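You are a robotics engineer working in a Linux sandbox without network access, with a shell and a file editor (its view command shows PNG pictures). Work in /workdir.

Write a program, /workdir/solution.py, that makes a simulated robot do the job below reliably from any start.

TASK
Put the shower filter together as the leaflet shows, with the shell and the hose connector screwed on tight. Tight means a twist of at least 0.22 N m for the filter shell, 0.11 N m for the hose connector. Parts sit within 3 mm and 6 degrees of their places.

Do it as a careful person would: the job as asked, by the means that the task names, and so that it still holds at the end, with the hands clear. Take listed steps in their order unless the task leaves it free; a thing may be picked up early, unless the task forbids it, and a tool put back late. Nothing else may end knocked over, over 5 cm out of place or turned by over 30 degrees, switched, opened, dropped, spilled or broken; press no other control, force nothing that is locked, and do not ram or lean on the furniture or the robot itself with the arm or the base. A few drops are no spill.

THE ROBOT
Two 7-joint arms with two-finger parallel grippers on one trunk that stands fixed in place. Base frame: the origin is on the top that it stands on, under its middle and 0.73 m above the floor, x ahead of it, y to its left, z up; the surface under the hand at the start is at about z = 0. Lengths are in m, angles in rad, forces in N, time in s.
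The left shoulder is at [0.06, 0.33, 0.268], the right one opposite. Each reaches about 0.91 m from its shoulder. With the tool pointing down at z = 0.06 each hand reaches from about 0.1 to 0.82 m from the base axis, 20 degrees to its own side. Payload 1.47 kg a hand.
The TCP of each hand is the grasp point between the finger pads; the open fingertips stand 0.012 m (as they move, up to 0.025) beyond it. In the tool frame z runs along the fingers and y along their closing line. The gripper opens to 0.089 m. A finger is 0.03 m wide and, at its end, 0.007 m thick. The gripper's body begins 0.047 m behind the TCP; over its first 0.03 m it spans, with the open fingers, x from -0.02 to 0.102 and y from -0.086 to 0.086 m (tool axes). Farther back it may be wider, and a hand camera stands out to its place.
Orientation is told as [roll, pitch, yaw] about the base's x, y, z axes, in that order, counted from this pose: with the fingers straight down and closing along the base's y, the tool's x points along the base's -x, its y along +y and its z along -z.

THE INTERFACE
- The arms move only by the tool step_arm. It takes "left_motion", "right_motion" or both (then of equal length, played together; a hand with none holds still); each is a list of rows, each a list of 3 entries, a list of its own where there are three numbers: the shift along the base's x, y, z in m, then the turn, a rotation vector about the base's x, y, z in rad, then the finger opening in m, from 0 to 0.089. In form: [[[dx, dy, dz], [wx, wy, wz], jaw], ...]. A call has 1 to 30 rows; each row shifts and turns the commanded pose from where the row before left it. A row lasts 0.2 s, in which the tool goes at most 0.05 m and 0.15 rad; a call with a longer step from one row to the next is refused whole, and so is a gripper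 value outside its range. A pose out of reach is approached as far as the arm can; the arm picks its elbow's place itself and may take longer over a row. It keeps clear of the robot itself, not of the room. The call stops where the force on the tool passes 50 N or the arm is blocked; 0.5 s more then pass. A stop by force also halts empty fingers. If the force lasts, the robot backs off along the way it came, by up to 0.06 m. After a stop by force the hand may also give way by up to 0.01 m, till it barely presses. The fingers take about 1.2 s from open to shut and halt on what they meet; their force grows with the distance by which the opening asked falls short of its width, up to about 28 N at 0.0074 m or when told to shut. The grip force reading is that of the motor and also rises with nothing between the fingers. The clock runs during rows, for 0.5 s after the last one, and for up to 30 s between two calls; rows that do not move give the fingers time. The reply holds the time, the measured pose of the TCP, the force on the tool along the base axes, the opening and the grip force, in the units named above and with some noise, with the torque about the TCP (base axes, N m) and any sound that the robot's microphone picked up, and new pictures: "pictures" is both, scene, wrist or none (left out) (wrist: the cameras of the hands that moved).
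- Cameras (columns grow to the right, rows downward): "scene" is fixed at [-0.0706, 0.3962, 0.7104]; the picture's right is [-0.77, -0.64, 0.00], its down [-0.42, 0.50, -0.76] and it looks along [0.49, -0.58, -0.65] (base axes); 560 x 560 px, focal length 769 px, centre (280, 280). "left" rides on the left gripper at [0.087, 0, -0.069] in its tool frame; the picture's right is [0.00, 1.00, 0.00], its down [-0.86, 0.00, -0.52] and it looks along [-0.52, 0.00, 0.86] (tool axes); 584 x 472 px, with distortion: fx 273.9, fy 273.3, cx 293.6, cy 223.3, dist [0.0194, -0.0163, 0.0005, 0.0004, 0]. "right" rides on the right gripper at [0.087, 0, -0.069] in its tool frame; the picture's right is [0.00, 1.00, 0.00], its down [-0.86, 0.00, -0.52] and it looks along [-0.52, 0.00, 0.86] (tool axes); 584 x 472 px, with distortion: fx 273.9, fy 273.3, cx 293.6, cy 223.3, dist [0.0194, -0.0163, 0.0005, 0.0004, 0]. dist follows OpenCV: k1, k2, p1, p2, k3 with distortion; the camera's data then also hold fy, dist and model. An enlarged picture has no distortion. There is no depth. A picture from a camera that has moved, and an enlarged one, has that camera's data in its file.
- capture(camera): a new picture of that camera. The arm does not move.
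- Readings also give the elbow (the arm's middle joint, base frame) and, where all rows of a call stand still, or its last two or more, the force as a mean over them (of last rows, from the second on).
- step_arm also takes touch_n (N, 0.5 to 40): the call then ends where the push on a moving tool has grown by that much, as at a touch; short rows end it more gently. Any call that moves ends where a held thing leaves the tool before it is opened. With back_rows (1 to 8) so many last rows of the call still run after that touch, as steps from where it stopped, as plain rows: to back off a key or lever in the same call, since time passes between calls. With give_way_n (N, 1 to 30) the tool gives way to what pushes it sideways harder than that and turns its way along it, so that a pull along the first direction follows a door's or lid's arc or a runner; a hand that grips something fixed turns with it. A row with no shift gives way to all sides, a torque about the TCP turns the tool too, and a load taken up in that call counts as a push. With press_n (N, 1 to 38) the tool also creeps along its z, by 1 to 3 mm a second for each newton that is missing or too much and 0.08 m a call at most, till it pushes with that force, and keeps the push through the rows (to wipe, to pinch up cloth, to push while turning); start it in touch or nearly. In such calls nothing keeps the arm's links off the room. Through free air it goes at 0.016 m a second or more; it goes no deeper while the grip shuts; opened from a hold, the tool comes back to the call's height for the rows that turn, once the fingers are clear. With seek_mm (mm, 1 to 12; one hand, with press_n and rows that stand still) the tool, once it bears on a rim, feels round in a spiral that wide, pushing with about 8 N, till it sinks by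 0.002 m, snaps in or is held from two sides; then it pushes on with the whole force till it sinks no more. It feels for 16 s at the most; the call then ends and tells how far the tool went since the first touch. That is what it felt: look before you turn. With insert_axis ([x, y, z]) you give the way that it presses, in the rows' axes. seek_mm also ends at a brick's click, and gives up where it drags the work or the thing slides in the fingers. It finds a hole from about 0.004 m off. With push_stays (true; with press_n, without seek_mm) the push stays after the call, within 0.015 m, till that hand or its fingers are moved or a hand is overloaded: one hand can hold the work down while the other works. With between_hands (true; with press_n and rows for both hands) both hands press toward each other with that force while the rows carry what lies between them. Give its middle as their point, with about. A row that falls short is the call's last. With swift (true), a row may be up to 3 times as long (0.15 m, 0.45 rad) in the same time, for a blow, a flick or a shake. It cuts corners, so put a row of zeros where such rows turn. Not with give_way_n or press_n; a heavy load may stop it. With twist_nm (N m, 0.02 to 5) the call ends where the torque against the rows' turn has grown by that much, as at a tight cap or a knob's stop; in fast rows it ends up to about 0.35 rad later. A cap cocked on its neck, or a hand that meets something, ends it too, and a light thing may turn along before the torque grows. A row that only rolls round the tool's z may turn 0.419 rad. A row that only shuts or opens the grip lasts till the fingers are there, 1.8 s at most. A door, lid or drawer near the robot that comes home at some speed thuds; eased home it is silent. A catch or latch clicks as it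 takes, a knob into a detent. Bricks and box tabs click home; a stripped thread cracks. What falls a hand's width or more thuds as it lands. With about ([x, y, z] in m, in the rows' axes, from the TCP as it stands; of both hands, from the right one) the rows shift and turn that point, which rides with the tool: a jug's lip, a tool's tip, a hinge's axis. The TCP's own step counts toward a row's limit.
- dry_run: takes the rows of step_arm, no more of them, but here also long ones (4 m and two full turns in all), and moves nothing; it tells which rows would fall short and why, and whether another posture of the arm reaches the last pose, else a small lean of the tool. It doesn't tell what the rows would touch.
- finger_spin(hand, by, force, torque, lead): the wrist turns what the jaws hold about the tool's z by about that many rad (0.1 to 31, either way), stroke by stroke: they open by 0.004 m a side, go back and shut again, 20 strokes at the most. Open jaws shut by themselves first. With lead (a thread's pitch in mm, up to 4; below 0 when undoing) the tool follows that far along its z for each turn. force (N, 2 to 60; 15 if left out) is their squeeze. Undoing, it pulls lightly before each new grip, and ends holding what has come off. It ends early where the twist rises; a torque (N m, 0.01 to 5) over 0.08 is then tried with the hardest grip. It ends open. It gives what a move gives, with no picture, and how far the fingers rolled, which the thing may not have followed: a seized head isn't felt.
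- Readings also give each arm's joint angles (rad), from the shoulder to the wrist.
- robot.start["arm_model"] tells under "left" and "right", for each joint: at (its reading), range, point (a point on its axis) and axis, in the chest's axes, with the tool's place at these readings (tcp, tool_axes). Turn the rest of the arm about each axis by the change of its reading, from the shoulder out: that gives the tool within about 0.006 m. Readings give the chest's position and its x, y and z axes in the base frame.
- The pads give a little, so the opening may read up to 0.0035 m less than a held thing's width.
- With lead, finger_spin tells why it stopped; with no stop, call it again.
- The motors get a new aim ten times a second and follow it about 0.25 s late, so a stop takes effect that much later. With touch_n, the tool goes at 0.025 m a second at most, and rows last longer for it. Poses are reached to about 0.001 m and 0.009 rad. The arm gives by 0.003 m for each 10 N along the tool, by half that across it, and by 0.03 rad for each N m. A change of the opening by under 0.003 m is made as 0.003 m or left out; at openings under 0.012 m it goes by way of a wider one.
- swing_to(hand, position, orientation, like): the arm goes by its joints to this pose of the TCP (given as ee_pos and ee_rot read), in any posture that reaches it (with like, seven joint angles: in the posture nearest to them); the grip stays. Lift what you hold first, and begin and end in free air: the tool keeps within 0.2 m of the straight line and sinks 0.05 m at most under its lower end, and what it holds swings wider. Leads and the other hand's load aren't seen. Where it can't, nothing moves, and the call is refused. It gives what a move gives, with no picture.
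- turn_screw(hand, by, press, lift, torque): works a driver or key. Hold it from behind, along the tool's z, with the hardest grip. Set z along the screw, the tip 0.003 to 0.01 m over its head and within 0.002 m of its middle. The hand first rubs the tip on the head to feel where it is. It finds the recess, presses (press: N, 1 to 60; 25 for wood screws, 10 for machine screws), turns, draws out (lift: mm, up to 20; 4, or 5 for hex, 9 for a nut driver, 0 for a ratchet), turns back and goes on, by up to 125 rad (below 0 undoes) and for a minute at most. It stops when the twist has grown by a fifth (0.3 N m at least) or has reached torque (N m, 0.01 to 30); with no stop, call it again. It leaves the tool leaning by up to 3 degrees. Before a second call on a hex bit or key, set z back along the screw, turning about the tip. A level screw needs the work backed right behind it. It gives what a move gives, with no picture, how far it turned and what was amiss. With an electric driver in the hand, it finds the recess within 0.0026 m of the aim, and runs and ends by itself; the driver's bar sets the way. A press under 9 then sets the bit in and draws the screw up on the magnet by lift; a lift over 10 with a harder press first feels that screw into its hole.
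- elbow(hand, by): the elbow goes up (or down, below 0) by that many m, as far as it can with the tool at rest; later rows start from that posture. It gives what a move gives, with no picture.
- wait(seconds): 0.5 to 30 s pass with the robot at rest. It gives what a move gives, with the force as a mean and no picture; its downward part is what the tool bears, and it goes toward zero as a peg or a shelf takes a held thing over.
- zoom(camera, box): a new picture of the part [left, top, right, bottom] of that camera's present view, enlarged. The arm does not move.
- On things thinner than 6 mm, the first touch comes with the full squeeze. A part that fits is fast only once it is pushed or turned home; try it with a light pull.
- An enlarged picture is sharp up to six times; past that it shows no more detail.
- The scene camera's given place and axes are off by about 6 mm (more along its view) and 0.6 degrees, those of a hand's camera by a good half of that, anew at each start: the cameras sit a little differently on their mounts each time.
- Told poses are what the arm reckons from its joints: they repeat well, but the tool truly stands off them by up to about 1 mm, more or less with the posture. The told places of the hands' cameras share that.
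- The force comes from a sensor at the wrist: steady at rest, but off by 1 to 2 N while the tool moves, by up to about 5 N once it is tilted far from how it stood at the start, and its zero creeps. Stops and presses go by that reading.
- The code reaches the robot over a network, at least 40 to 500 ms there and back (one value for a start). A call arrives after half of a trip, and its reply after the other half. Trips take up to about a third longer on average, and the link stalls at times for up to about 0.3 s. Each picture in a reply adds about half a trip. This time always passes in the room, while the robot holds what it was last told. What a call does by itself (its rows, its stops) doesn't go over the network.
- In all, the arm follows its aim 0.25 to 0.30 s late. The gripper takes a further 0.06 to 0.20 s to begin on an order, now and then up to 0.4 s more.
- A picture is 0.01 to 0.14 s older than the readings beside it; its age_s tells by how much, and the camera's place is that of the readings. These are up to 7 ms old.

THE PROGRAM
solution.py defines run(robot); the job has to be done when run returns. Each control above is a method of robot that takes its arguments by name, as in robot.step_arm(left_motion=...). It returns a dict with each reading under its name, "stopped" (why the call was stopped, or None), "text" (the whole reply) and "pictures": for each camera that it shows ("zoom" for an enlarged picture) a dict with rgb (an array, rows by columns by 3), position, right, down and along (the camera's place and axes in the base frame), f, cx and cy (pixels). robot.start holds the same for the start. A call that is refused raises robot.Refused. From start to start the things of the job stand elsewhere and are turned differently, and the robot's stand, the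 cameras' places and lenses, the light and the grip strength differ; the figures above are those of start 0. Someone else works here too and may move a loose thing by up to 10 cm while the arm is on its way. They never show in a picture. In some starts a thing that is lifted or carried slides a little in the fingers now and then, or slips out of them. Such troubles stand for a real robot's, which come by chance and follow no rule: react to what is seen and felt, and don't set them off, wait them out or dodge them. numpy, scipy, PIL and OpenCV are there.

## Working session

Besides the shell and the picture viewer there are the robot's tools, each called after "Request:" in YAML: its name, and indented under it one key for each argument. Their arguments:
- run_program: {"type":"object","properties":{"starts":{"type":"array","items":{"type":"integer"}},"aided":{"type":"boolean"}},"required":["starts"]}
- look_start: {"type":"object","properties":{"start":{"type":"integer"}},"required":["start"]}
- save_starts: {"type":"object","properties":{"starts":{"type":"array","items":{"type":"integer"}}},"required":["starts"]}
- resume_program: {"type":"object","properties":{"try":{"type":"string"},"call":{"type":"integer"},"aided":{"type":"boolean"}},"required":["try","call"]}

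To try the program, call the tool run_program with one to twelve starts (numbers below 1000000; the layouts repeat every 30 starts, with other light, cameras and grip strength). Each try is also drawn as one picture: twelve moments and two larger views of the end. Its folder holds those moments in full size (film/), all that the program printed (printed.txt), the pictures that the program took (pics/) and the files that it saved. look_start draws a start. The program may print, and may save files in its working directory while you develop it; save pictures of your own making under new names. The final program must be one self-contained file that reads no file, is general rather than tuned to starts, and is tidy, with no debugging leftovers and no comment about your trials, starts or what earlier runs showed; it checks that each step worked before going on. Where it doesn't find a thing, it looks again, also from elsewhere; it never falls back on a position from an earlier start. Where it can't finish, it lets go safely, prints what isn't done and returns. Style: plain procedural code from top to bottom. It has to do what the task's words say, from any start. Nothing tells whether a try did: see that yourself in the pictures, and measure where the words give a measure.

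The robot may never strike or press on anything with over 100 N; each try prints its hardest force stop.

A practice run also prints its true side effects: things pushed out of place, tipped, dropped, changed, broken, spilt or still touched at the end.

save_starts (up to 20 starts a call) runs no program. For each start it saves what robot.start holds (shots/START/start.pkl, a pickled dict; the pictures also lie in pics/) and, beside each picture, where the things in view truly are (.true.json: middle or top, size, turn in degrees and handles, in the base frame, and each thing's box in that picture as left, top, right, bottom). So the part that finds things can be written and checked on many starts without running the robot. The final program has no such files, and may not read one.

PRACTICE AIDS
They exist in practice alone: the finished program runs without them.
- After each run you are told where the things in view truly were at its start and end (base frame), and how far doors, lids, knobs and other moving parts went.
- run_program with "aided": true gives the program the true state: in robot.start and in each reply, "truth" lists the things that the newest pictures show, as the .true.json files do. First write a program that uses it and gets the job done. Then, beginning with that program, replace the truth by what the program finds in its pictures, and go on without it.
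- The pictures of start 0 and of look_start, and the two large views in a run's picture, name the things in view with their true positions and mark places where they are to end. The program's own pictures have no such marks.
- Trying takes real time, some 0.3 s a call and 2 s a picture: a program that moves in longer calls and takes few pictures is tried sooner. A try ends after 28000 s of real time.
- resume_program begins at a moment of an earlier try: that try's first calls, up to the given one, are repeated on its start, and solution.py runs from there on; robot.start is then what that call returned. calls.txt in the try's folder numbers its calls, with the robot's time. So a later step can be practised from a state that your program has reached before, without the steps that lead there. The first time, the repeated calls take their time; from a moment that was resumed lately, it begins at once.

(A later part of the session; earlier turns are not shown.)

```bash
cd /workdir; cat > /tmp/summ.py <<'E'
import json,pickle
from PIL import Image
for s in range(30):
    th={}
    for c in ['scene','left','right']:
        for t in json.load(open(f'shots/{s}/pics/000_{c}.true.json'))['things']:
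            th.setdefault(t['name'],t)
    d=pickle.load(open(f'shots/{s}/start.pkl','rb'))
    print('==',s,d['left_ee_pos'],d['right_ee_pos'],d['pictures']['scene']['position'],d['pictures']['scene']['f'],d['chest position'])
    for n,t in th.items():
        print('  ',n,t['centre'],t.get('size'),t.get('yaw'),t.get('tilt'),t.get('foot_top_z'))
for k in range(4):
    im=Image.new('RGB',(560*3,560*3))
    for i in range(9):
        s=k*9+i
        if s<30: im.paste(Image.open(f'shots/{s}/pics/000_scene.png'),(560*(i%3),560*(i//3)))
    im.save(f'/tmp/m{k}.png')
E
python3 /tmp/summ.py; python3 -c "import cv2,numpy,scipy;print(cv2.__version__,numpy.__version__,scipy.__version__)"; python3 -c "import torch"; python3 -c "import sklearn"; python3 -c "import matplotlib"; which gcc g++ cc
```

```text
== 0 [0.3699, 0.1285, 0.3003] [0.4063, -0.2212, 0.2805] [-0.0706  0.3962  0.7104] 769.3 [-0.0, -0.0001, 0.2679]
   filter cup [0.338, 0.105, 0.033] [0.059, 0.059, 0.056] 127.0 18 [-0.006, 0.073]
   strainer [0.197, -0.094, 0.035] [0.046, 0.046, 0.05] 89.0 0 [0.01, 0.06]
   pleated cartridge [0.41, -0.116, 0.039] [0.045, 0.045, 0.058] 171.0 0 [0.01, 0.068]
   sealing ring [0.236, -0.28, 0.02] [0.059, 0.059, 0.006] -95.0 0 [0.017, 0.023]
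   filter shell [0.429, -0.207, 0.045] [0.059, 0.059, 0.069] 177.0 0 [0.01, 0.079]
   hose connector [0.487, -0.005, 0.013] [0.03, 0.03, 0.035] 124.0 109 [-0.012, 0.039]
   shower filter leaflet [0.6, -0.173, 0.133] [0.42, 0.193, 0.265] -90.0 0 [0.0, 0.265]
   teal work board [0.302, -0.16, 0.009] [0.5, 0.28, 0.017] -95.0 0 [0.0, 0.017]
   face cloth [0.462, 0.393, 0.018] None None None None
== 1 [0.4607, 0.2184, 0.2777] [0.426, -0.1809, 0.2865] [ 0.0264 -0.4026  0.8101] 648.4 [-0.0001, 0.0, 0.2679]
   filter cup [0.286, -0.003, 0.038] [0.059, 0.059, 0.056] 12.0 0 [0.01, 0.066]
   strainer [0.137, 0.036, 0.035] [0.046, 0.046, 0.05] -12.0 0 [0.01, 0.06]
   pleated cartridge [0.322, 0.176, 0.039] [0.045, 0.045, 0.058] -94.0 0 [0.01, 0.068]
   sealing ring [0.203, -0.106, 0.02] [0.059, 0.059, 0.006] -94.0 0 [0.017, 0.023]
   filter shell [0.362, -0.111, 0.045] [0.059, 0.059, 0.069] 50.0 0 [0.01, 0.079]
   hose connector [0.357, 0.102, 0.028] [0.03, 0.03, 0.035] 127.0 0 [0.01, 0.045]
   shower filter leaflet [0.551, 0.086, 0.133] [0.42, 0.193, 0.265] -91.0 0 [0.0, 0.265]
   teal work board [0.267, 0.015, 0.009] [0.5, 0.28, 0.017] -94.0 0 [0.0, 0.017]
   face cloth [0.412, 0.543, 0.018] None None None None
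== 2 [0.3964, 0.2385, 0.2759] [0.383, -0.0816, 0.2879] [0.0773 0.6848 0.4317] 769.3 [-0.0002, -0.0, 0.2678]
   filter cup [0.384, 0.183, 0.038] [0.059, 0.059, 0.056] -21.0 0 [0.01, 0.066]
   strainer [0.24, 0.099, 0.035] [0.046, 0.046, 0.05] -135.0 0 [0.01, 0.06]
   pleated cartridge [0.439, -0.044, 0.039] [0.045, 0.045, 0.058] -1.0 0 [0.01, 0.068]
   sealing ring [0.24, -0.18, 0.02] [0.059, 0.059, 0.006] -93.0 0 [0.017, 0.023]
   filter shell [0.407, -0.159, 0.045] [0.059, 0.059, 0.069] 42.0 0 [0.01, 0.079]
   hose connector [0.372, -0.001, 0.028] [0.03, 0.03, 0.035] 144.0 0 [0.01, 0.045]
   shower filter leaflet [0.593, -0.039, 0.133] [0.42, 0.193, 0.265] -92.0 0 [0.0, 0.265]
   teal work board [0.302, -0.058, 0.009] [0.5, 0.28, 0.017] -93.0 0 [0.0, 0.017]
   face cloth [0.462, 0.493, 0.018] None None None None
== 3 [0.4592, 0.2304, 0.3178] [0.4233, -0.1863, 0.269] [ 0.001  -0.3748  0.8042] 703.0 [-0.0001, -0.0001, 0.2681]
   filter cup [0.318, 0.032, 0.038] [0.059, 0.059, 0.056] 3.0 0 [0.01, 0.066]
   strainer [0.17, 0.157, 0.035] [0.046, 0.046, 0.05] 68.0 0 [0.01, 0.06]
   pleated cartridge [0.376, 0.163, 0.039] [0.045, 0.045, 0.058] -25.0 0 [0.01, 0.068]
   sealing ring [0.245, -0.05, 0.02] [0.059, 0.059, 0.006] -91.0 0 [0.017, 0.023]
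   filter shell [0.374, -0.13, 0.045] [0.059, 0.059, 0.069] -80.0 0 [0.01, 0.079]
   hose connector [0.437, 0.1, 0.028] [0.03, 0.03, 0.035] -144.0 0 [0.01, 0.045]
   shower filter leaflet [0.587, 0.127, 0.133] [0.42, 0.193, 0.265] -86.0 0 [0.0, 0.265]
   teal work board [0.303, 0.074, 0.009] [0.5, 0.28, 0.017] -91.0 0 [0.0, 0.017]
== 4 [0.3787, 0.0999, 0.3688] [0.4167, -0.2012, 0.2895] [ 0.0667 -0.4017  0.7925] 666.2 [0.0001, -0.0001, 0.2679]
   filter cup [0.322, 0.019, 0.038] [0.059, 0.059, 0.056] 75.0 0 [0.01, 0.066]
   strainer [0.278, 0.204, 0.035] [0.046, 0.046, 0.05] 157.0 0 [0.01, 0.06]
   pleated cartridge [0.412, -0.081, 0.039] [0.045, 0.045, 0.058] 155.0 0 [0.01, 0.068]
   sealing ring [0.263, -0.14, 0.02] [0.059, 0.059, 0.006] -90.0 0 [0.017, 0.023]
   filter shell [0.418, -0.159, 0.045] [0.059, 0.059, 0.069] 170.0 0 [0.01, 0.079]
   hose connector [0.452, -0.019, 0.028] [0.03, 0.03, 0.035] -162.0 0 [0.01, 0.045]
   shower filter leaflet [0.593, 0.001, 0.133] [0.42, 0.193, 0.265] -89.0 0 [0.0, 0.265]
   teal work board [0.318, -0.014, 0.009] [0.5, 0.28, 0.017] -90.0 0 [0.0, 0.017]
== 5 [0.4849, 0.3985, 0.2739] [0.3776, -0.1052, 0.3656] [-0.0387 -0.2781  0.8691] 662.1 [-0.0, -0.0, 0.268]
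   filter cup [0.24, 0.066, 0.038] [0.059, 0.059, 0.056] 100.0 0 [0.01, 0.066]
   strainer [0.146, 0.12, 0.035] [0.046, 0.046, 0.05] -85.0 0 [0.01, 0.06]
   pleated cartridge [0.359, 0.252, 0.039] [0.045, 0.045, 0.058] -65.0 0 [0.01, 0.068]
   sealing ring [0.224, -0.037, 0.02] [0.059, 0.059, 0.006] -89.0 0 [0.017, 0.023]
   filter shell [0.39, -0.125, 0.045] [0.059, 0.059, 0.069] 103.0 0 [0.01, 0.079]
   hose connector [0.387, 0.191, 0.028] [0.03, 0.03, 0.035] -3.0 0 [0.01, 0.045]
   face cloth [0.412, 0.593, 0.018] None None None None
   shower filter leaflet [0.544, 0.032, 0.133] [0.42, 0.193, 0.265] -91.0 0 [0.0, 0.265]
   teal work board [0.278, 0.089, 0.009] [0.5, 0.28, 0.017] -89.0 0 [0.0, 0.017]
== 6 [0.3183, 0.038, 0.3727] [0.3852, -0.2564, 0.2935] [-0.0651 -0.4738  0.7952] 704.8 [0.0, -0.0001, 0.268]
   filter cup [0.307, -0.005, 0.038] [0.059, 0.059, 0.056] 101.0 0 [0.01, 0.066]
   strainer [0.198, -0.002, 0.035] [0.046, 0.046, 0.05] -31.0 0 [0.01, 0.06]
   pleated cartridge [0.391, -0.071, 0.039] [0.045, 0.045, 0.058] 171.0 0 [0.01, 0.068]
   sealing ring [0.219, -0.172, 0.02] [0.059, 0.059, 0.006] -95.0 0 [0.017, 0.023]
   filter shell [0.387, -0.256, 0.045] [0.059, 0.059, 0.069] -39.0 0 [0.01, 0.079]
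   hose connector [0.392, -0.134, 0.028] [0.03, 0.03, 0.035] 94.0 0 [0.01, 0.045]
   teal work board [0.285, -0.052, 0.009] [0.5, 0.28, 0.017] -95.0 0 [0.0, 0.017]
   shower filter leaflet [0.594, -0.004, 0.133] [0.42, 0.193, 0.265] -89.0 0 [0.0, 0.265]
== 7 [0.3172, 0.0434, 0.3728] [0.4788, -0.3925, 0.31] [-0.0469  0.2462  0.8324] 666.5 [-0.0001, 0.0001, 0.268]
   filter cup [0.308, -0.118, 0.038] [0.059, 0.059, 0.056] -101.0 0 [0.01, 0.066]
   strainer [0.178, -0.022, 0.035] [0.046, 0.046, 0.05] -125.0 0 [0.01, 0.06]
   pleated cartridge [0.368, 0.115, 0.039] [0.045, 0.045, 0.058] 124.0 0 [0.01, 0.068]
   sealing ring [0.255, -0.213, 0.02] [0.059, 0.059, 0.006] -86.0 0 [0.017, 0.023]
   filter shell [0.388, -0.284, 0.045] [0.059, 0.059, 0.069] 75.0 0 [0.01, 0.079]
   hose connector [0.403, -0.052, 0.028] [0.03, 0.03, 0.035] 79.0 0 [0.01, 0.045]
   shower filter leaflet [0.592, -0.122, 0.133] [0.42, 0.193, 0.265] -90.0 0 [0.0, 0.265]
   teal work board [0.302, -0.084, 0.009] [0.5, 0.28, 0.017] -86.0 0 [0.0, 0.017]
== 8 [0.3892, 0.0449, 0.3095] [0.4207, -0.3289, 0.2661] [-0.0416 -0.0257  1.2781] 769.3 [0.0001, -0.0001, 0.268]
   filter cup [0.277, -0.148, 0.038] [0.059, 0.059, 0.056] 131.0 0 [0.01, 0.066]
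   strainer [0.239, 0.086, 0.035] [0.046, 0.046, 0.05] 17.0 0 [0.01, 0.06]
   pleated cartridge [0.407, -0.124, 0.039] [0.045, 0.045, 0.058] -110.0 0 [0.01, 0.068]
   sealing ring [0.243, -0.252, 0.02] [0.059, 0.059, 0.006] -91.0 0 [0.017, 0.023]
   filter shell [0.358, -0.007, 0.045] [0.059, 0.059, 0.069] 32.0 0 [0.01, 0.079]
   hose connector [0.377, -0.198, 0.028] [0.03, 0.03, 0.035] -5.0 0 [0.01, 0.045]
   shower filter leaflet [0.59, -0.094, 0.133] [0.42, 0.193, 0.265] -91.0 0 [0.0, 0.265]
   teal work board [0.3, -0.128, 0.009] [0.5, 0.28, 0.017] -91.0 0 [0.0, 0.017]
== 9 [0.3706, 0.1263, 0.3028] [0.3487, -0.1776, 0.3487] [-0.2146 -0.4277  0.6669] 754.7 [-0.0, 0.0002, 0.2679]
   filter cup [0.239, -0.026, 0.038] [0.059, 0.059, 0.056] -53.0 0 [0.01, 0.066]
   strainer [0.166, 0.149, 0.035] [0.046, 0.046, 0.05] 130.0 0 [0.01, 0.06]
   pleated cartridge [0.385, 0.083, 0.039] [0.045, 0.045, 0.058] 104.0 0 [0.01, 0.068]
   sealing ring [0.207, -0.13, 0.02] [0.059, 0.059, 0.006] -87.0 0 [0.017, 0.023]
   filter shell [0.31, -0.135, 0.045] [0.059, 0.059, 0.069] 100.0 0 [0.01, 0.079]
   hose connector [0.382, -0.015, 0.028] [0.03, 0.03, 0.035] 51.0 0 [0.01, 0.045]
   shower filter leaflet [0.544, 0.013, 0.133] [0.42, 0.193, 0.265] -91.0 0 [0.0, 0.265]
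   teal work board [0.255, -0.002, 0.009] [0.5, 0.28, 0.017] -87.0 0 [0.0, 0.017]
== 10 [0.4163, 0.2009, 0.2855] [0.366, -0.1391, 0.3682] [0.0814 0.0361 0.9775] 741.3 [-0.0001, -0.0003, 0.268]
   filter cup [0.281, -0.043, 0.038] [0.059, 0.059, 0.056] 111.0 0 [0.01, 0.066]
   strainer [0.28, 0.229, 0.035] [0.046, 0.046, 0.05] 81.0 0 [0.01, 0.06]
   pleated cartridge [0.443, 0.196, 0.039] [0.045, 0.045, 0.058] -101.0 0 [0.01, 0.068]
   sealing ring [0.269, -0.132, 0.02] [0.059, 0.059, 0.006] -89.0 0 [0.017, 0.023]
   filter shell [0.399, -0.103, 0.045] [0.059, 0.059, 0.069] -117.0 0 [0.01, 0.079]
   hose connector [0.386, 0.052, 0.028] [0.03, 0.03, 0.035] 65.0 0 [0.01, 0.045]
   shower filter leaflet [0.596, -0.022, 0.133] [0.42, 0.193, 0.265] -90.0 0 [0.0, 0.265]
   teal work board [0.322, -0.006, 0.009] [0.5, 0.28, 0.017] -89.0 0 [0.0, 0.017]
   face cloth [0.462, 0.543, 0.018] None None None None
== 11 [0.3453, 0.1856, 0.3698] [0.3822, -0.0848, 0.3263] [0.0019 0.1602 0.9091] 710.6 [0.0, -0.0, 0.268]
   filter cup [0.277, 0.087, 0.038] [0.059, 0.059, 0.056] -154.0 0 [0.01, 0.066]
   strainer [0.158, 0.183, 0.035] [0.046, 0.046, 0.05] 135.0 0 [0.01, 0.06]
   pleated cartridge [0.379, 0.207, 0.039] [0.045, 0.045, 0.058] 151.0 0 [0.01, 0.068]
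   sealing ring [0.204, -0.077, 0.02] [0.059, 0.059, 0.006] -91.0 0 [0.017, 0.023]
   filter shell [0.329, -0.158, 0.045] [0.059, 0.059, 0.069] 87.0 0 [0.01, 0.079]
   hose connector [0.332, -0.086, 0.028] [0.03, 0.03, 0.035] 37.0 0 [0.01, 0.045]
   shower filter leaflet [0.538, 0.001, 0.133] [0.42, 0.193, 0.265] -89.0 0 [0.0, 0.265]
   teal work board [0.262, 0.046, 0.009] [0.5, 0.28, 0.017] -91.0 0 [0.0, 0.017]
== 12 [0.3901, -0.0393, 0.2773] [0.4111, -0.4058, 0.3446] [0.073  0.5531 0.488 ] 769.3 [-0.0, -0.0002, 0.2682]
   filter cup [0.375, -0.319, 0.028] [0.059, 0.059, 0.056] 33.0 0 [0.0, 0.056]
   strainer [0.204, -0.002, 0.035] [0.046, 0.046, 0.05] -15.0 0 [0.01, 0.06]
   pleated cartridge [0.444, 0.075, 0.039] [0.045, 0.045, 0.058] -97.0 0 [0.01, 0.068]
   sealing ring [0.257, -0.169, 0.02] [0.059, 0.059, 0.006] -91.0 0 [0.017, 0.023]
   filter shell [0.365, -0.188, 0.045] [0.059, 0.059, 0.069] -43.0 0 [0.01, 0.079]
   hose connector [0.363, -0.037, 0.028] [0.03, 0.03, 0.035] -168.0 0 [0.01, 0.045]
   shower filter leaflet [0.59, -0.05, 0.133] [0.42, 0.193, 0.265] -90.0 0 [0.0, 0.265]
   teal work board [0.314, -0.045, 0.009] [0.5, 0.28, 0.017] -91.0 0 [0.0, 0.017]
== 13 [0.3809, 0.0887, 0.321] [0.3904, -0.2485, 0.3169] [-0.1612 -0.4446  0.6663] 645.6 [-0.0001, 0.0, 0.2681]
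   filter cup [0.29, 0.002, 0.038] [0.059, 0.059, 0.056] 46.0 0 [0.01, 0.066]
   strainer [0.245, 0.184, 0.035] [0.046, 0.046, 0.05] -159.0 0 [0.01, 0.06]
   pleated cartridge [0.451, -0.106, 0.039] [0.045, 0.045, 0.058] 10.0 0 [0.01, 0.068]
   sealing ring [0.265, -0.125, 0.02] [0.059, 0.059, 0.006] -90.0 0 [0.017, 0.023]
   filter shell [0.351, -0.203, 0.045] [0.059, 0.059, 0.069] -151.0 0 [0.01, 0.079]
   hose connector [0.429, -0.004, 0.028] [0.03, 0.03, 0.035] 36.0 0 [0.01, 0.045]
   shower filter leaflet [0.599, -0.009, 0.133] [0.42, 0.193, 0.265] -90.0 0 [0.0, 0.265]
   teal work board [0.32, 0.0, 0.009] [0.5, 0.28, 0.017] -90.0 0 [0.0, 0.017]
== 14 [0.4152, 0.2048, 0.2704] [0.361, -0.1524, 0.3477] [0.1098 0.6113 0.6066] 738.6 [-0.0, -0.0, 0.2679]
   filter cup [0.319, 0.089, 0.038] [0.059, 0.059, 0.056] 8.0 0 [0.01, 0.066]
   strainer [0.23, 0.002, 0.035] [0.046, 0.046, 0.05] 43.0 0 [0.01, 0.06]
   pleated cartridge [0.45, 0.139, 0.039] [0.045, 0.045, 0.058] 72.0 0 [0.01, 0.068]
   sealing ring [0.247, -0.137, 0.02] [0.059, 0.059, 0.006] -93.0 0 [0.017, 0.023]
   filter shell [0.357, -0.184, 0.045] [0.059, 0.059, 0.069] 18.0 0 [0.01, 0.079]
   hose connector [0.439, 0.05, 0.028] [0.03, 0.03, 0.035] -65.0 0 [0.01, 0.045]
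   shower filter leaflet [0.595, -0.046, 0.133] [0.42, 0.193, 0.265] -91.0 0 [0.0, 0.265]
   teal work board [0.309, -0.015, 0.009] [0.5, 0.28, 0.017] -93.0 0 [0.0, 0.017]
   face cloth [0.462, 0.493, 0.018] None None None None
== 15 [0.3442, 0.3845, 0.3616] [0.4617, 0.0325, 0.2846] [-0.0718 -0.2529  0.8008] 665.8 [-0.0001, 0.0001, 0.2679]
   filter cup [0.343, 0.29, 0.038] [0.059, 0.059, 0.056] -9.0 0 [0.01, 0.066]
   strainer [0.171, 0.113, 0.035] [0.046, 0.046, 0.05] 158.0 0 [0.01, 0.06]
   pleated cartridge [0.302, 0.027, 0.039] [0.045, 0.045, 0.058] 32.0 0 [0.01, 0.068]
   sealing ring [0.215, -0.075, 0.02] [0.059, 0.059, 0.006] -90.0 0 [0.017, 0.023]
   filter shell [0.388, 0.055, 0.045] [0.059, 0.059, 0.069] 128.0 0 [0.01, 0.079]
   hose connector [0.336, 0.206, 0.028] [0.03, 0.03, 0.035] 106.0 0 [0.01, 0.045]
   shower filter leaflet [0.555, 0.056, 0.133] [0.42, 0.193, 0.265] -90.0 0 [0.0, 0.265]
   teal work board [0.27, 0.05, 0.009] [0.5, 0.28, 0.017] -90.0 0 [0.0, 0.017]
   face cloth [0.412, 0.593, 0.018] None None None None
== 16 [0.4097, 0.2148, 0.2708] [0.4465, -0.12, 0.2639] [-0.0474  0.3648  0.7695] 696.5 [0.0001, -0.0001, 0.2678]
   filter cup [0.32, 0.107, 0.038] [0.059, 0.059, 0.056] 178.0 0 [0.01, 0.066]
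   strainer [0.181, -0.115, 0.035] [0.046, 0.046, 0.05] -180.0 0 [0.01, 0.06]
   pleated cartridge [0.417, 0.051, 0.039] [0.045, 0.045, 0.058] -67.0 0 [0.01, 0.068]
   sealing ring [0.238, -0.262, 0.02] [0.059, 0.059, 0.006] -90.0 0 [0.017, 0.023]
   filter shell [0.36, -0.07, 0.045] [0.059, 0.059, 0.069] 134.0 0 [0.01, 0.079]
   hose connector [0.391, -0.328, 0.028] [0.03, 0.03, 0.035] -89.0 0 [0.01, 0.045]
   shower filter leaflet [0.592, -0.09, 0.133] [0.42, 0.193, 0.265] -86.0 0 [0.0, 0.265]
   teal work board [0.293, -0.137, 0.009] [0.5, 0.28, 0.017] -90.0 0 [0.0, 0.017]
   face cloth [0.462, 0.393, 0.018] None None None None
== 17 [0.3935, 0.2443, 0.355] [0.3897, -0.0451, 0.2867] [-0.11   -0.0275  1.2186] 769.3 [0.0, -0.0001, 0.2679]
   filter cup [0.404, 0.297, 0.029] [0.059, 0.059, 0.056] -8.0 90 [-0.006, 0.064]
   strainer [0.176, 0.036, 0.032] [0.046, 0.046, 0.05] -67.0 24 [-0.004, 0.067]
   pleated cartridge [0.39, 0.038, 0.039] [0.045, 0.045, 0.058] -118.0 0 [0.01, 0.068]
   sealing ring [0.269, -0.123, 0.02] [0.059, 0.059, 0.006] -91.0 0 [0.017, 0.023]
   filter shell [0.413, -0.128, 0.045] [0.059, 0.059, 0.069] -119.0 0 [0.01, 0.079]
   hose connector [0.407, 0.108, 0.028] [0.03, 0.03, 0.035] -158.0 0 [0.01, 0.045]
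   teal work board [0.326, 0.001, 0.009] [0.5, 0.28, 0.017] -91.0 0 [0.0, 0.017]
   shower filter leaflet [0.587, 0.041, 0.133] [0.42, 0.193, 0.265] -90.0 0 [0.0, 0.265]
== 18 [0.3735, 0.1168, 0.335] [0.3531, -0.1691, 0.3274] [-0.127   0.3939  0.6831] 612.7 [0.0002, 0.0, 0.268]
   filter cup [0.252, -0.099, 0.038] [0.059, 0.059, 0.056] -57.0 0 [0.01, 0.066]
   strainer [0.189, 0.031, 0.035] [0.046, 0.046, 0.05] -56.0 0 [0.01, 0.06]
   pleated cartridge [0.431, 0.098, 0.039] [0.045, 0.045, 0.058] 138.0 0 [0.01, 0.068]
   sealing ring [0.265, -0.225, 0.02] [0.059, 0.059, 0.006] -90.0 0 [0.017, 0.023]
   filter shell [0.407, -0.035, 0.045] [0.059, 0.059, 0.069] 29.0 0 [0.01, 0.079]
   hose connector [0.432, -0.305, 0.028] [0.03, 0.03, 0.035] -102.0 0 [0.01, 0.045]
   teal work board [0.32, -0.1, 0.009] [0.5, 0.28, 0.017] -90.0 0 [0.0, 0.017]
   shower filter leaflet [0.588, -0.044, 0.133] [0.42, 0.193, 0.265] -86.0 0 [0.0, 0.265]
== 19 [0.4627, -0.0085, 0.3291] [0.3886, -0.423, 0.3698] [-0.0843  0.2892  0.7615] 604.4 [0.0001, -0.0002, 0.268]
   filter cup [0.226, -0.152, 0.038] [0.059, 0.059, 0.056] -88.0 0 [0.01, 0.066]
   strainer [0.161, 0.002, 0.035] [0.046, 0.046, 0.05] 142.0 0 [0.01, 0.06]
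   pleated cartridge [0.317, -0.092, 0.039] [0.045, 0.045, 0.058] 70.0 0 [0.01, 0.068]
   sealing ring [0.215, -0.225, 0.02] [0.059, 0.059, 0.006] -90.0 0 [0.017, 0.023]
   filter shell [0.339, -0.286, 0.045] [0.059, 0.059, 0.069] 16.0 0 [0.01, 0.079]
   hose connector [0.37, -0.152, 0.028] [0.03, 0.03, 0.035] -70.0 0 [0.01, 0.045]
   shower filter leaflet [0.546, -0.11, 0.133] [0.42, 0.193, 0.265] -88.0 0 [0.0, 0.265]
   teal work board [0.27, -0.1, 0.009] [0.5, 0.28, 0.017] -90.0 0 [0.0, 0.017]
== 20 [0.429, 0.1751, 0.3063] [0.3671, -0.1368, 0.3128] [ 0.1274 -0.6609  0.5994] 747.0 [-0.0001, 0.0002, 0.2678]
   filter cup [0.319, -0.098, 0.038] [0.059, 0.059, 0.056] 89.0 0 [0.01, 0.066]
   strainer [0.192, 0.103, 0.035] [0.046, 0.046, 0.05] 159.0 0 [0.01, 0.06]
   pleated cartridge [0.351, 0.128, 0.039] [0.045, 0.045, 0.058] 103.0 0 [0.01, 0.068]
   sealing ring [0.236, -0.199, 0.02] [0.059, 0.059, 0.006] -90.0 0 [0.017, 0.023]
   filter shell [0.378, -0.003, 0.045] [0.059, 0.059, 0.069] 24.0 0 [0.01, 0.079]
   hose connector [0.412, 0.122, 0.028] [0.03, 0.03, 0.035] -69.0 0 [0.01, 0.045]
   teal work board [0.291, -0.074, 0.009] [0.5, 0.28, 0.017] -90.0 0 [0.0, 0.017]
   shower filter leaflet [0.589, -0.057, 0.133] [0.42, 0.193, 0.265] -90.0 0 [0.0, 0.265]
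   face cloth [0.462, 0.493, 0.018] None None None None
== 21 [0.3569, 0.1616, 0.3472] [0.449, -0.1131, 0.2759] [-0.03   -0.5873  0.6881] 769.3 [-0.0001, -0.0001, 0.2679]
   filter cup [0.367, 0.138, 0.038] [0.059, 0.059, 0.056] 109.0 0 [0.01, 0.066]
   strainer [0.196, 0.068, 0.035] [0.046, 0.046, 0.05] 148.0 0 [0.01, 0.06]
   pleated cartridge [0.359, 0.026, 0.039] [0.045, 0.045, 0.058] 163.0 0 [0.01, 0.068]
   sealing ring [0.271, -0.236, 0.02] [0.059, 0.059, 0.006] -86.0 0 [0.017, 0.023]
   filter shell [0.39, -0.121, 0.045] [0.059, 0.059, 0.069] -64.0 0 [0.01, 0.079]
   hose connector [0.42, -0.038, 0.028] [0.03, 0.03, 0.035] -174.0 0 [0.01, 0.045]
   shower filter leaflet [0.604, -0.15, 0.133] [0.42, 0.193, 0.265] -90.0 0 [0.0, 0.265]
   teal work board [0.317, -0.107, 0.009] [0.5, 0.28, 0.017] -86.0 0 [0.0, 0.017]
   face cloth [0.462, 0.393, 0.018] None None None None
== 22 [0.4628, -0.01, 0.3424] [0.4299, -0.4539, 0.3381] [0.1394 0.6341 0.607 ] 751.1 [0.0002, -0.0001, 0.2679]
   filter cup [0.405, -0.271, 0.038] [0.059, 0.059, 0.056] -97.0 0 [0.01, 0.066]
   strainer [0.203, 0.012, 0.035] [0.046, 0.046, 0.05] 118.0 0 [0.01, 0.06]
   pleated cartridge [0.361, -0.065, 0.039] [0.045, 0.045, 0.058] -162.0 0 [0.01, 0.068]
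   sealing ring [0.268, -0.158, 0.02] [0.059, 0.059, 0.006] -92.0 0 [0.017, 0.023]
   filter shell [0.421, -0.186, 0.045] [0.059, 0.059, 0.069] -175.0 0 [0.01, 0.079]
   hose connector [0.442, 0.038, 0.028] [0.03, 0.03, 0.035] 28.0 0 [0.01, 0.045]
   shower filter leaflet [0.589, 0.081, 0.133] [0.42, 0.193, 0.265] -90.0 0 [0.0, 0.265]
   teal work board [0.326, -0.035, 0.009] [0.5, 0.28, 0.017] -92.0 0 [0.0, 0.017]
== 23 [0.449, 0.1112, 0.2767] [0.4332, -0.2651, 0.3079] [-0.146   0.2687  0.8042] 649.8 [0.0001, -0.0, 0.268]
   filter cup [0.227, -0.098, 0.038] [0.059, 0.059, 0.056] -132.0 0 [0.01, 0.066]
   strainer [0.226, 0.087, 0.035] [0.046, 0.046, 0.05] 104.0 0 [0.01, 0.06]
   pleated cartridge [0.4, 0.115, 0.039] [0.045, 0.045, 0.058] -95.0 0 [0.01, 0.068]
   sealing ring [0.215, -0.225, 0.02] [0.059, 0.059, 0.006] -90.0 0 [0.017, 0.023]
   filter shell [0.385, -0.01, 0.045] [0.059, 0.059, 0.069] -25.0 0 [0.01, 0.079]
   hose connector [0.398, -0.303, 0.028] [0.03, 0.03, 0.035] 13.0 0 [0.01, 0.045]
   shower filter leaflet [0.544, -0.098, 0.133] [0.42, 0.193, 0.265] -90.0 0 [0.0, 0.265]
   teal work board [0.27, -0.1, 0.009] [0.5, 0.28, 0.017] -90.0 0 [0.0, 0.017]
   face cloth [0.412, 0.443, 0.018] None None None None
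== 24 [0.3825, 0.0827, 0.3261] [0.4049, -0.3467, 0.3194] [-0.172   0.3085  0.6819] 711.3 [-0.0001, 0.0001, 0.268]
   filter cup [0.295, -0.088, 0.038] [0.059, 0.059, 0.056] 167.0 0 [0.01, 0.066]
   strainer [0.114, -0.034, 0.031] [0.046, 0.046, 0.05] 43.0 18 [-0.003, 0.064]
   pleated cartridge [0.334, 0.052, 0.039] [0.045, 0.045, 0.058] -168.0 0 [0.01, 0.068]
   sealing ring [0.215, -0.175, 0.02] [0.059, 0.059, 0.006] -90.0 0 [0.017, 0.023]
   filter shell [0.34, -0.22, 0.045] [0.059, 0.059, 0.069] 144.0 0 [0.01, 0.079]
   hose connector [0.365, -0.07, 0.028] [0.03, 0.03, 0.035] -74.0 0 [0.01, 0.045]
   shower filter leaflet [0.533, -0.074, 0.133] [0.42, 0.193, 0.265] -91.0 0 [0.0, 0.265]
   teal work board [0.27, -0.05, 0.009] [0.5, 0.28, 0.017] -90.0 0 [0.0, 0.017]
== 25 [0.388, 0.0541, 0.3179] [0.3486, -0.3045, 0.3692] [-0.213  -0.6153  1.1141] 769.3 [0.0001, 0.0, 0.2679]
   filter cup [0.252, -0.088, 0.038] [0.059, 0.059, 0.056] -179.0 0 [0.01, 0.066]
   strainer [0.181, -0.006, 0.035] [0.046, 0.046, 0.05] 65.0 0 [0.01, 0.06]
   pleated cartridge [0.387, 0.118, 0.039] [0.045, 0.045, 0.058] -146.0 0 [0.01, 0.068]
   sealing ring [0.209, -0.166, 0.02] [0.059, 0.059, 0.006] -92.0 0 [0.017, 0.023]
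   filter shell [0.333, -0.255, 0.045] [0.059, 0.059, 0.069] 35.0 0 [0.01, 0.079]
   hose connector [0.376, -0.049, 0.028] [0.03, 0.03, 0.035] 127.0 0 [0.01, 0.045]
   shower filter leaflet [0.54, -0.002, 0.133] [0.42, 0.193, 0.265] -90.0 0 [0.0, 0.265]
   teal work board [0.269, -0.043, 0.009] [0.5, 0.28, 0.017] -92.0 0 [0.0, 0.017]
== 26 [0.3903, -0.0331, 0.3037] [0.3816, -0.4558, 0.3209] [-0.2078  0.2599  0.6666] 685.2 [0.0001, 0.0, 0.268]
   filter cup [0.344, -0.433, 0.028] [0.059, 0.059, 0.056] -37.0 0 [0.0, 0.056]
   strainer [0.194, 0.01, 0.035] [0.046, 0.046, 0.05] -62.0 0 [0.01, 0.06]
   pleated cartridge [0.381, 0.036, 0.039] [0.045, 0.045, 0.058] -23.0 0 [0.01, 0.068]
   sealing ring [0.273, -0.286, 0.02] [0.059, 0.059, 0.006] -90.0 0 [0.017, 0.023]
   filter shell [0.43, -0.108, 0.045] [0.059, 0.059, 0.069] 112.0 0 [0.01, 0.079]
   hose connector [0.448, -0.197, 0.028] [0.03, 0.03, 0.035] 66.0 0 [0.01, 0.045]
   shower filter leaflet [0.59, -0.053, 0.133] [0.42, 0.193, 0.265] -88.0 0 [0.0, 0.265]
   teal work board [0.328, -0.161, 0.009] [0.5, 0.28, 0.017] -90.0 0 [0.0, 0.017]
== 27 [0.3779, 0.1023, 0.368] [0.423, -0.1854, 0.2702] [ 0.0288 -0.3922  0.8092] 683.6 [-0.0, -0.0, 0.2681]
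   filter cup [0.3, 0.016, 0.038] [0.059, 0.059, 0.056] -88.0 0 [0.01, 0.066]
   strainer [0.196, 0.062, 0.035] [0.046, 0.046, 0.05] 61.0 0 [0.01, 0.06]
   pleated cartridge [0.408, 0.022, 0.039] [0.045, 0.045, 0.058] -49.0 0 [0.01, 0.068]
   sealing ring [0.249, -0.11, 0.02] [0.059, 0.059, 0.006] -88.0 0 [0.017, 0.023]
   filter shell [0.398, -0.141, 0.045] [0.059, 0.059, 0.069] -85.0 0 [0.01, 0.079]
   hose connector [0.359, 0.105, 0.028] [0.03, 0.03, 0.035] 156.0 0 [0.01, 0.045]
   shower filter leaflet [0.584, 0.105, 0.133] [0.42, 0.193, 0.265] -86.0 0 [0.0, 0.265]
   teal work board [0.3, 0.016, 0.009] [0.5, 0.28, 0.017] -88.0 0 [0.0, 0.017]
== 28 [0.456, 0.3319, 0.2834] [0.3822, -0.0868, 0.3692] [0.0899 0.5828 0.7826] 769.3 [0.0001, 0.0001, 0.268]
   filter cup [0.291, 0.138, 0.038] [0.059, 0.059, 0.056] -100.0 0 [0.01, 0.066]
   strainer [0.201, 0.17, 0.035] [0.046, 0.046, 0.05] 105.0 0 [0.01, 0.06]
   pleated cartridge [0.409, 0.176, 0.039] [0.045, 0.045, 0.058] -35.0 0 [0.01, 0.068]
   sealing ring [0.266, -0.123, 0.02] [0.059, 0.059, 0.006] -91.0 0 [0.017, 0.023]
   filter shell [0.413, -0.216, 0.045] [0.059, 0.059, 0.069] 111.0 0 [0.01, 0.079]
   hose connector [0.352, -0.14, 0.028] [0.03, 0.03, 0.035] -157.0 0 [0.01, 0.045]
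   face cloth [0.462, 0.543, 0.018] None None None None
   shower filter leaflet [0.581, -0.015, 0.133] [0.42, 0.193, 0.265] -90.0 0 [0.0, 0.265]
   teal work board [0.323, 0.001, 0.009] [0.5, 0.28, 0.017] -91.0 0 [0.0, 0.017]
== 29 [0.317, 0.0458, 0.3726] [0.4112, -0.2126, 0.3007] [0.1272 0.7252 0.3851] 728.9 [0.0, -0.0001, 0.268]
   filter cup [0.425, -0.174, 0.038] [0.059, 0.059, 0.056] -86.0 0 [0.01, 0.066]
   strainer [0.235, 0.066, 0.035] [0.046, 0.046, 0.05] 10.0 0 [0.01, 0.06]
   pleated cartridge [0.408, 0.135, 0.039] [0.045, 0.045, 0.058] 112.0 0 [0.01, 0.068]
   sealing ring [0.266, -0.07, 0.02] [0.059, 0.059, 0.006] -89.0 0 [0.017, 0.023]
   filter shell [0.392, -0.075, 0.045] [0.059, 0.059, 0.069] -104.0 0 [0.01, 0.079]
   hose connector [0.403, 0.0, 0.028] [0.03, 0.03, 0.035] -163.0 0 [0.01, 0.045]
   teal work board [0.319, 0.056, 0.009] [0.5, 0.28, 0.017] -89.0 0 [0.0, 0.017]
   shower filter leaflet [0.594, 0.087, 0.133] [0.42, 0.193, 0.265] -88.0 0 [0.0, 0.265]
4.12.0 2.3.5 1.16.1Traceback (most recent call last):
  File "<string>", line 1, in <module>
    import torch
ModuleNotFoundError: No module named 'torch'
Traceback (most recent call last):
  File "<string>", line 1, in <module>
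    import sklearn
ModuleNotFoundError: No module named 'sklearn'
Traceback (most recent call last):
  File "<string>", line 1, in <module>
    import matplotlib
ModuleNotFoundError: No module named 'matplotlib'
which: no gcc in (/usr/local/sbin:/usr/local/bin:/usr/sbin:/usr/bin:/sbin:/bin)
which: no g++ in (/usr/local/sbin:/usr/local/bin:/usr/sbin:/usr/bin:/sbin:/bin)
which: no cc in (/usr/local/sbin:/usr/local/bin:/usr/sbin:/usr/bin:/sbin:/bin)
```

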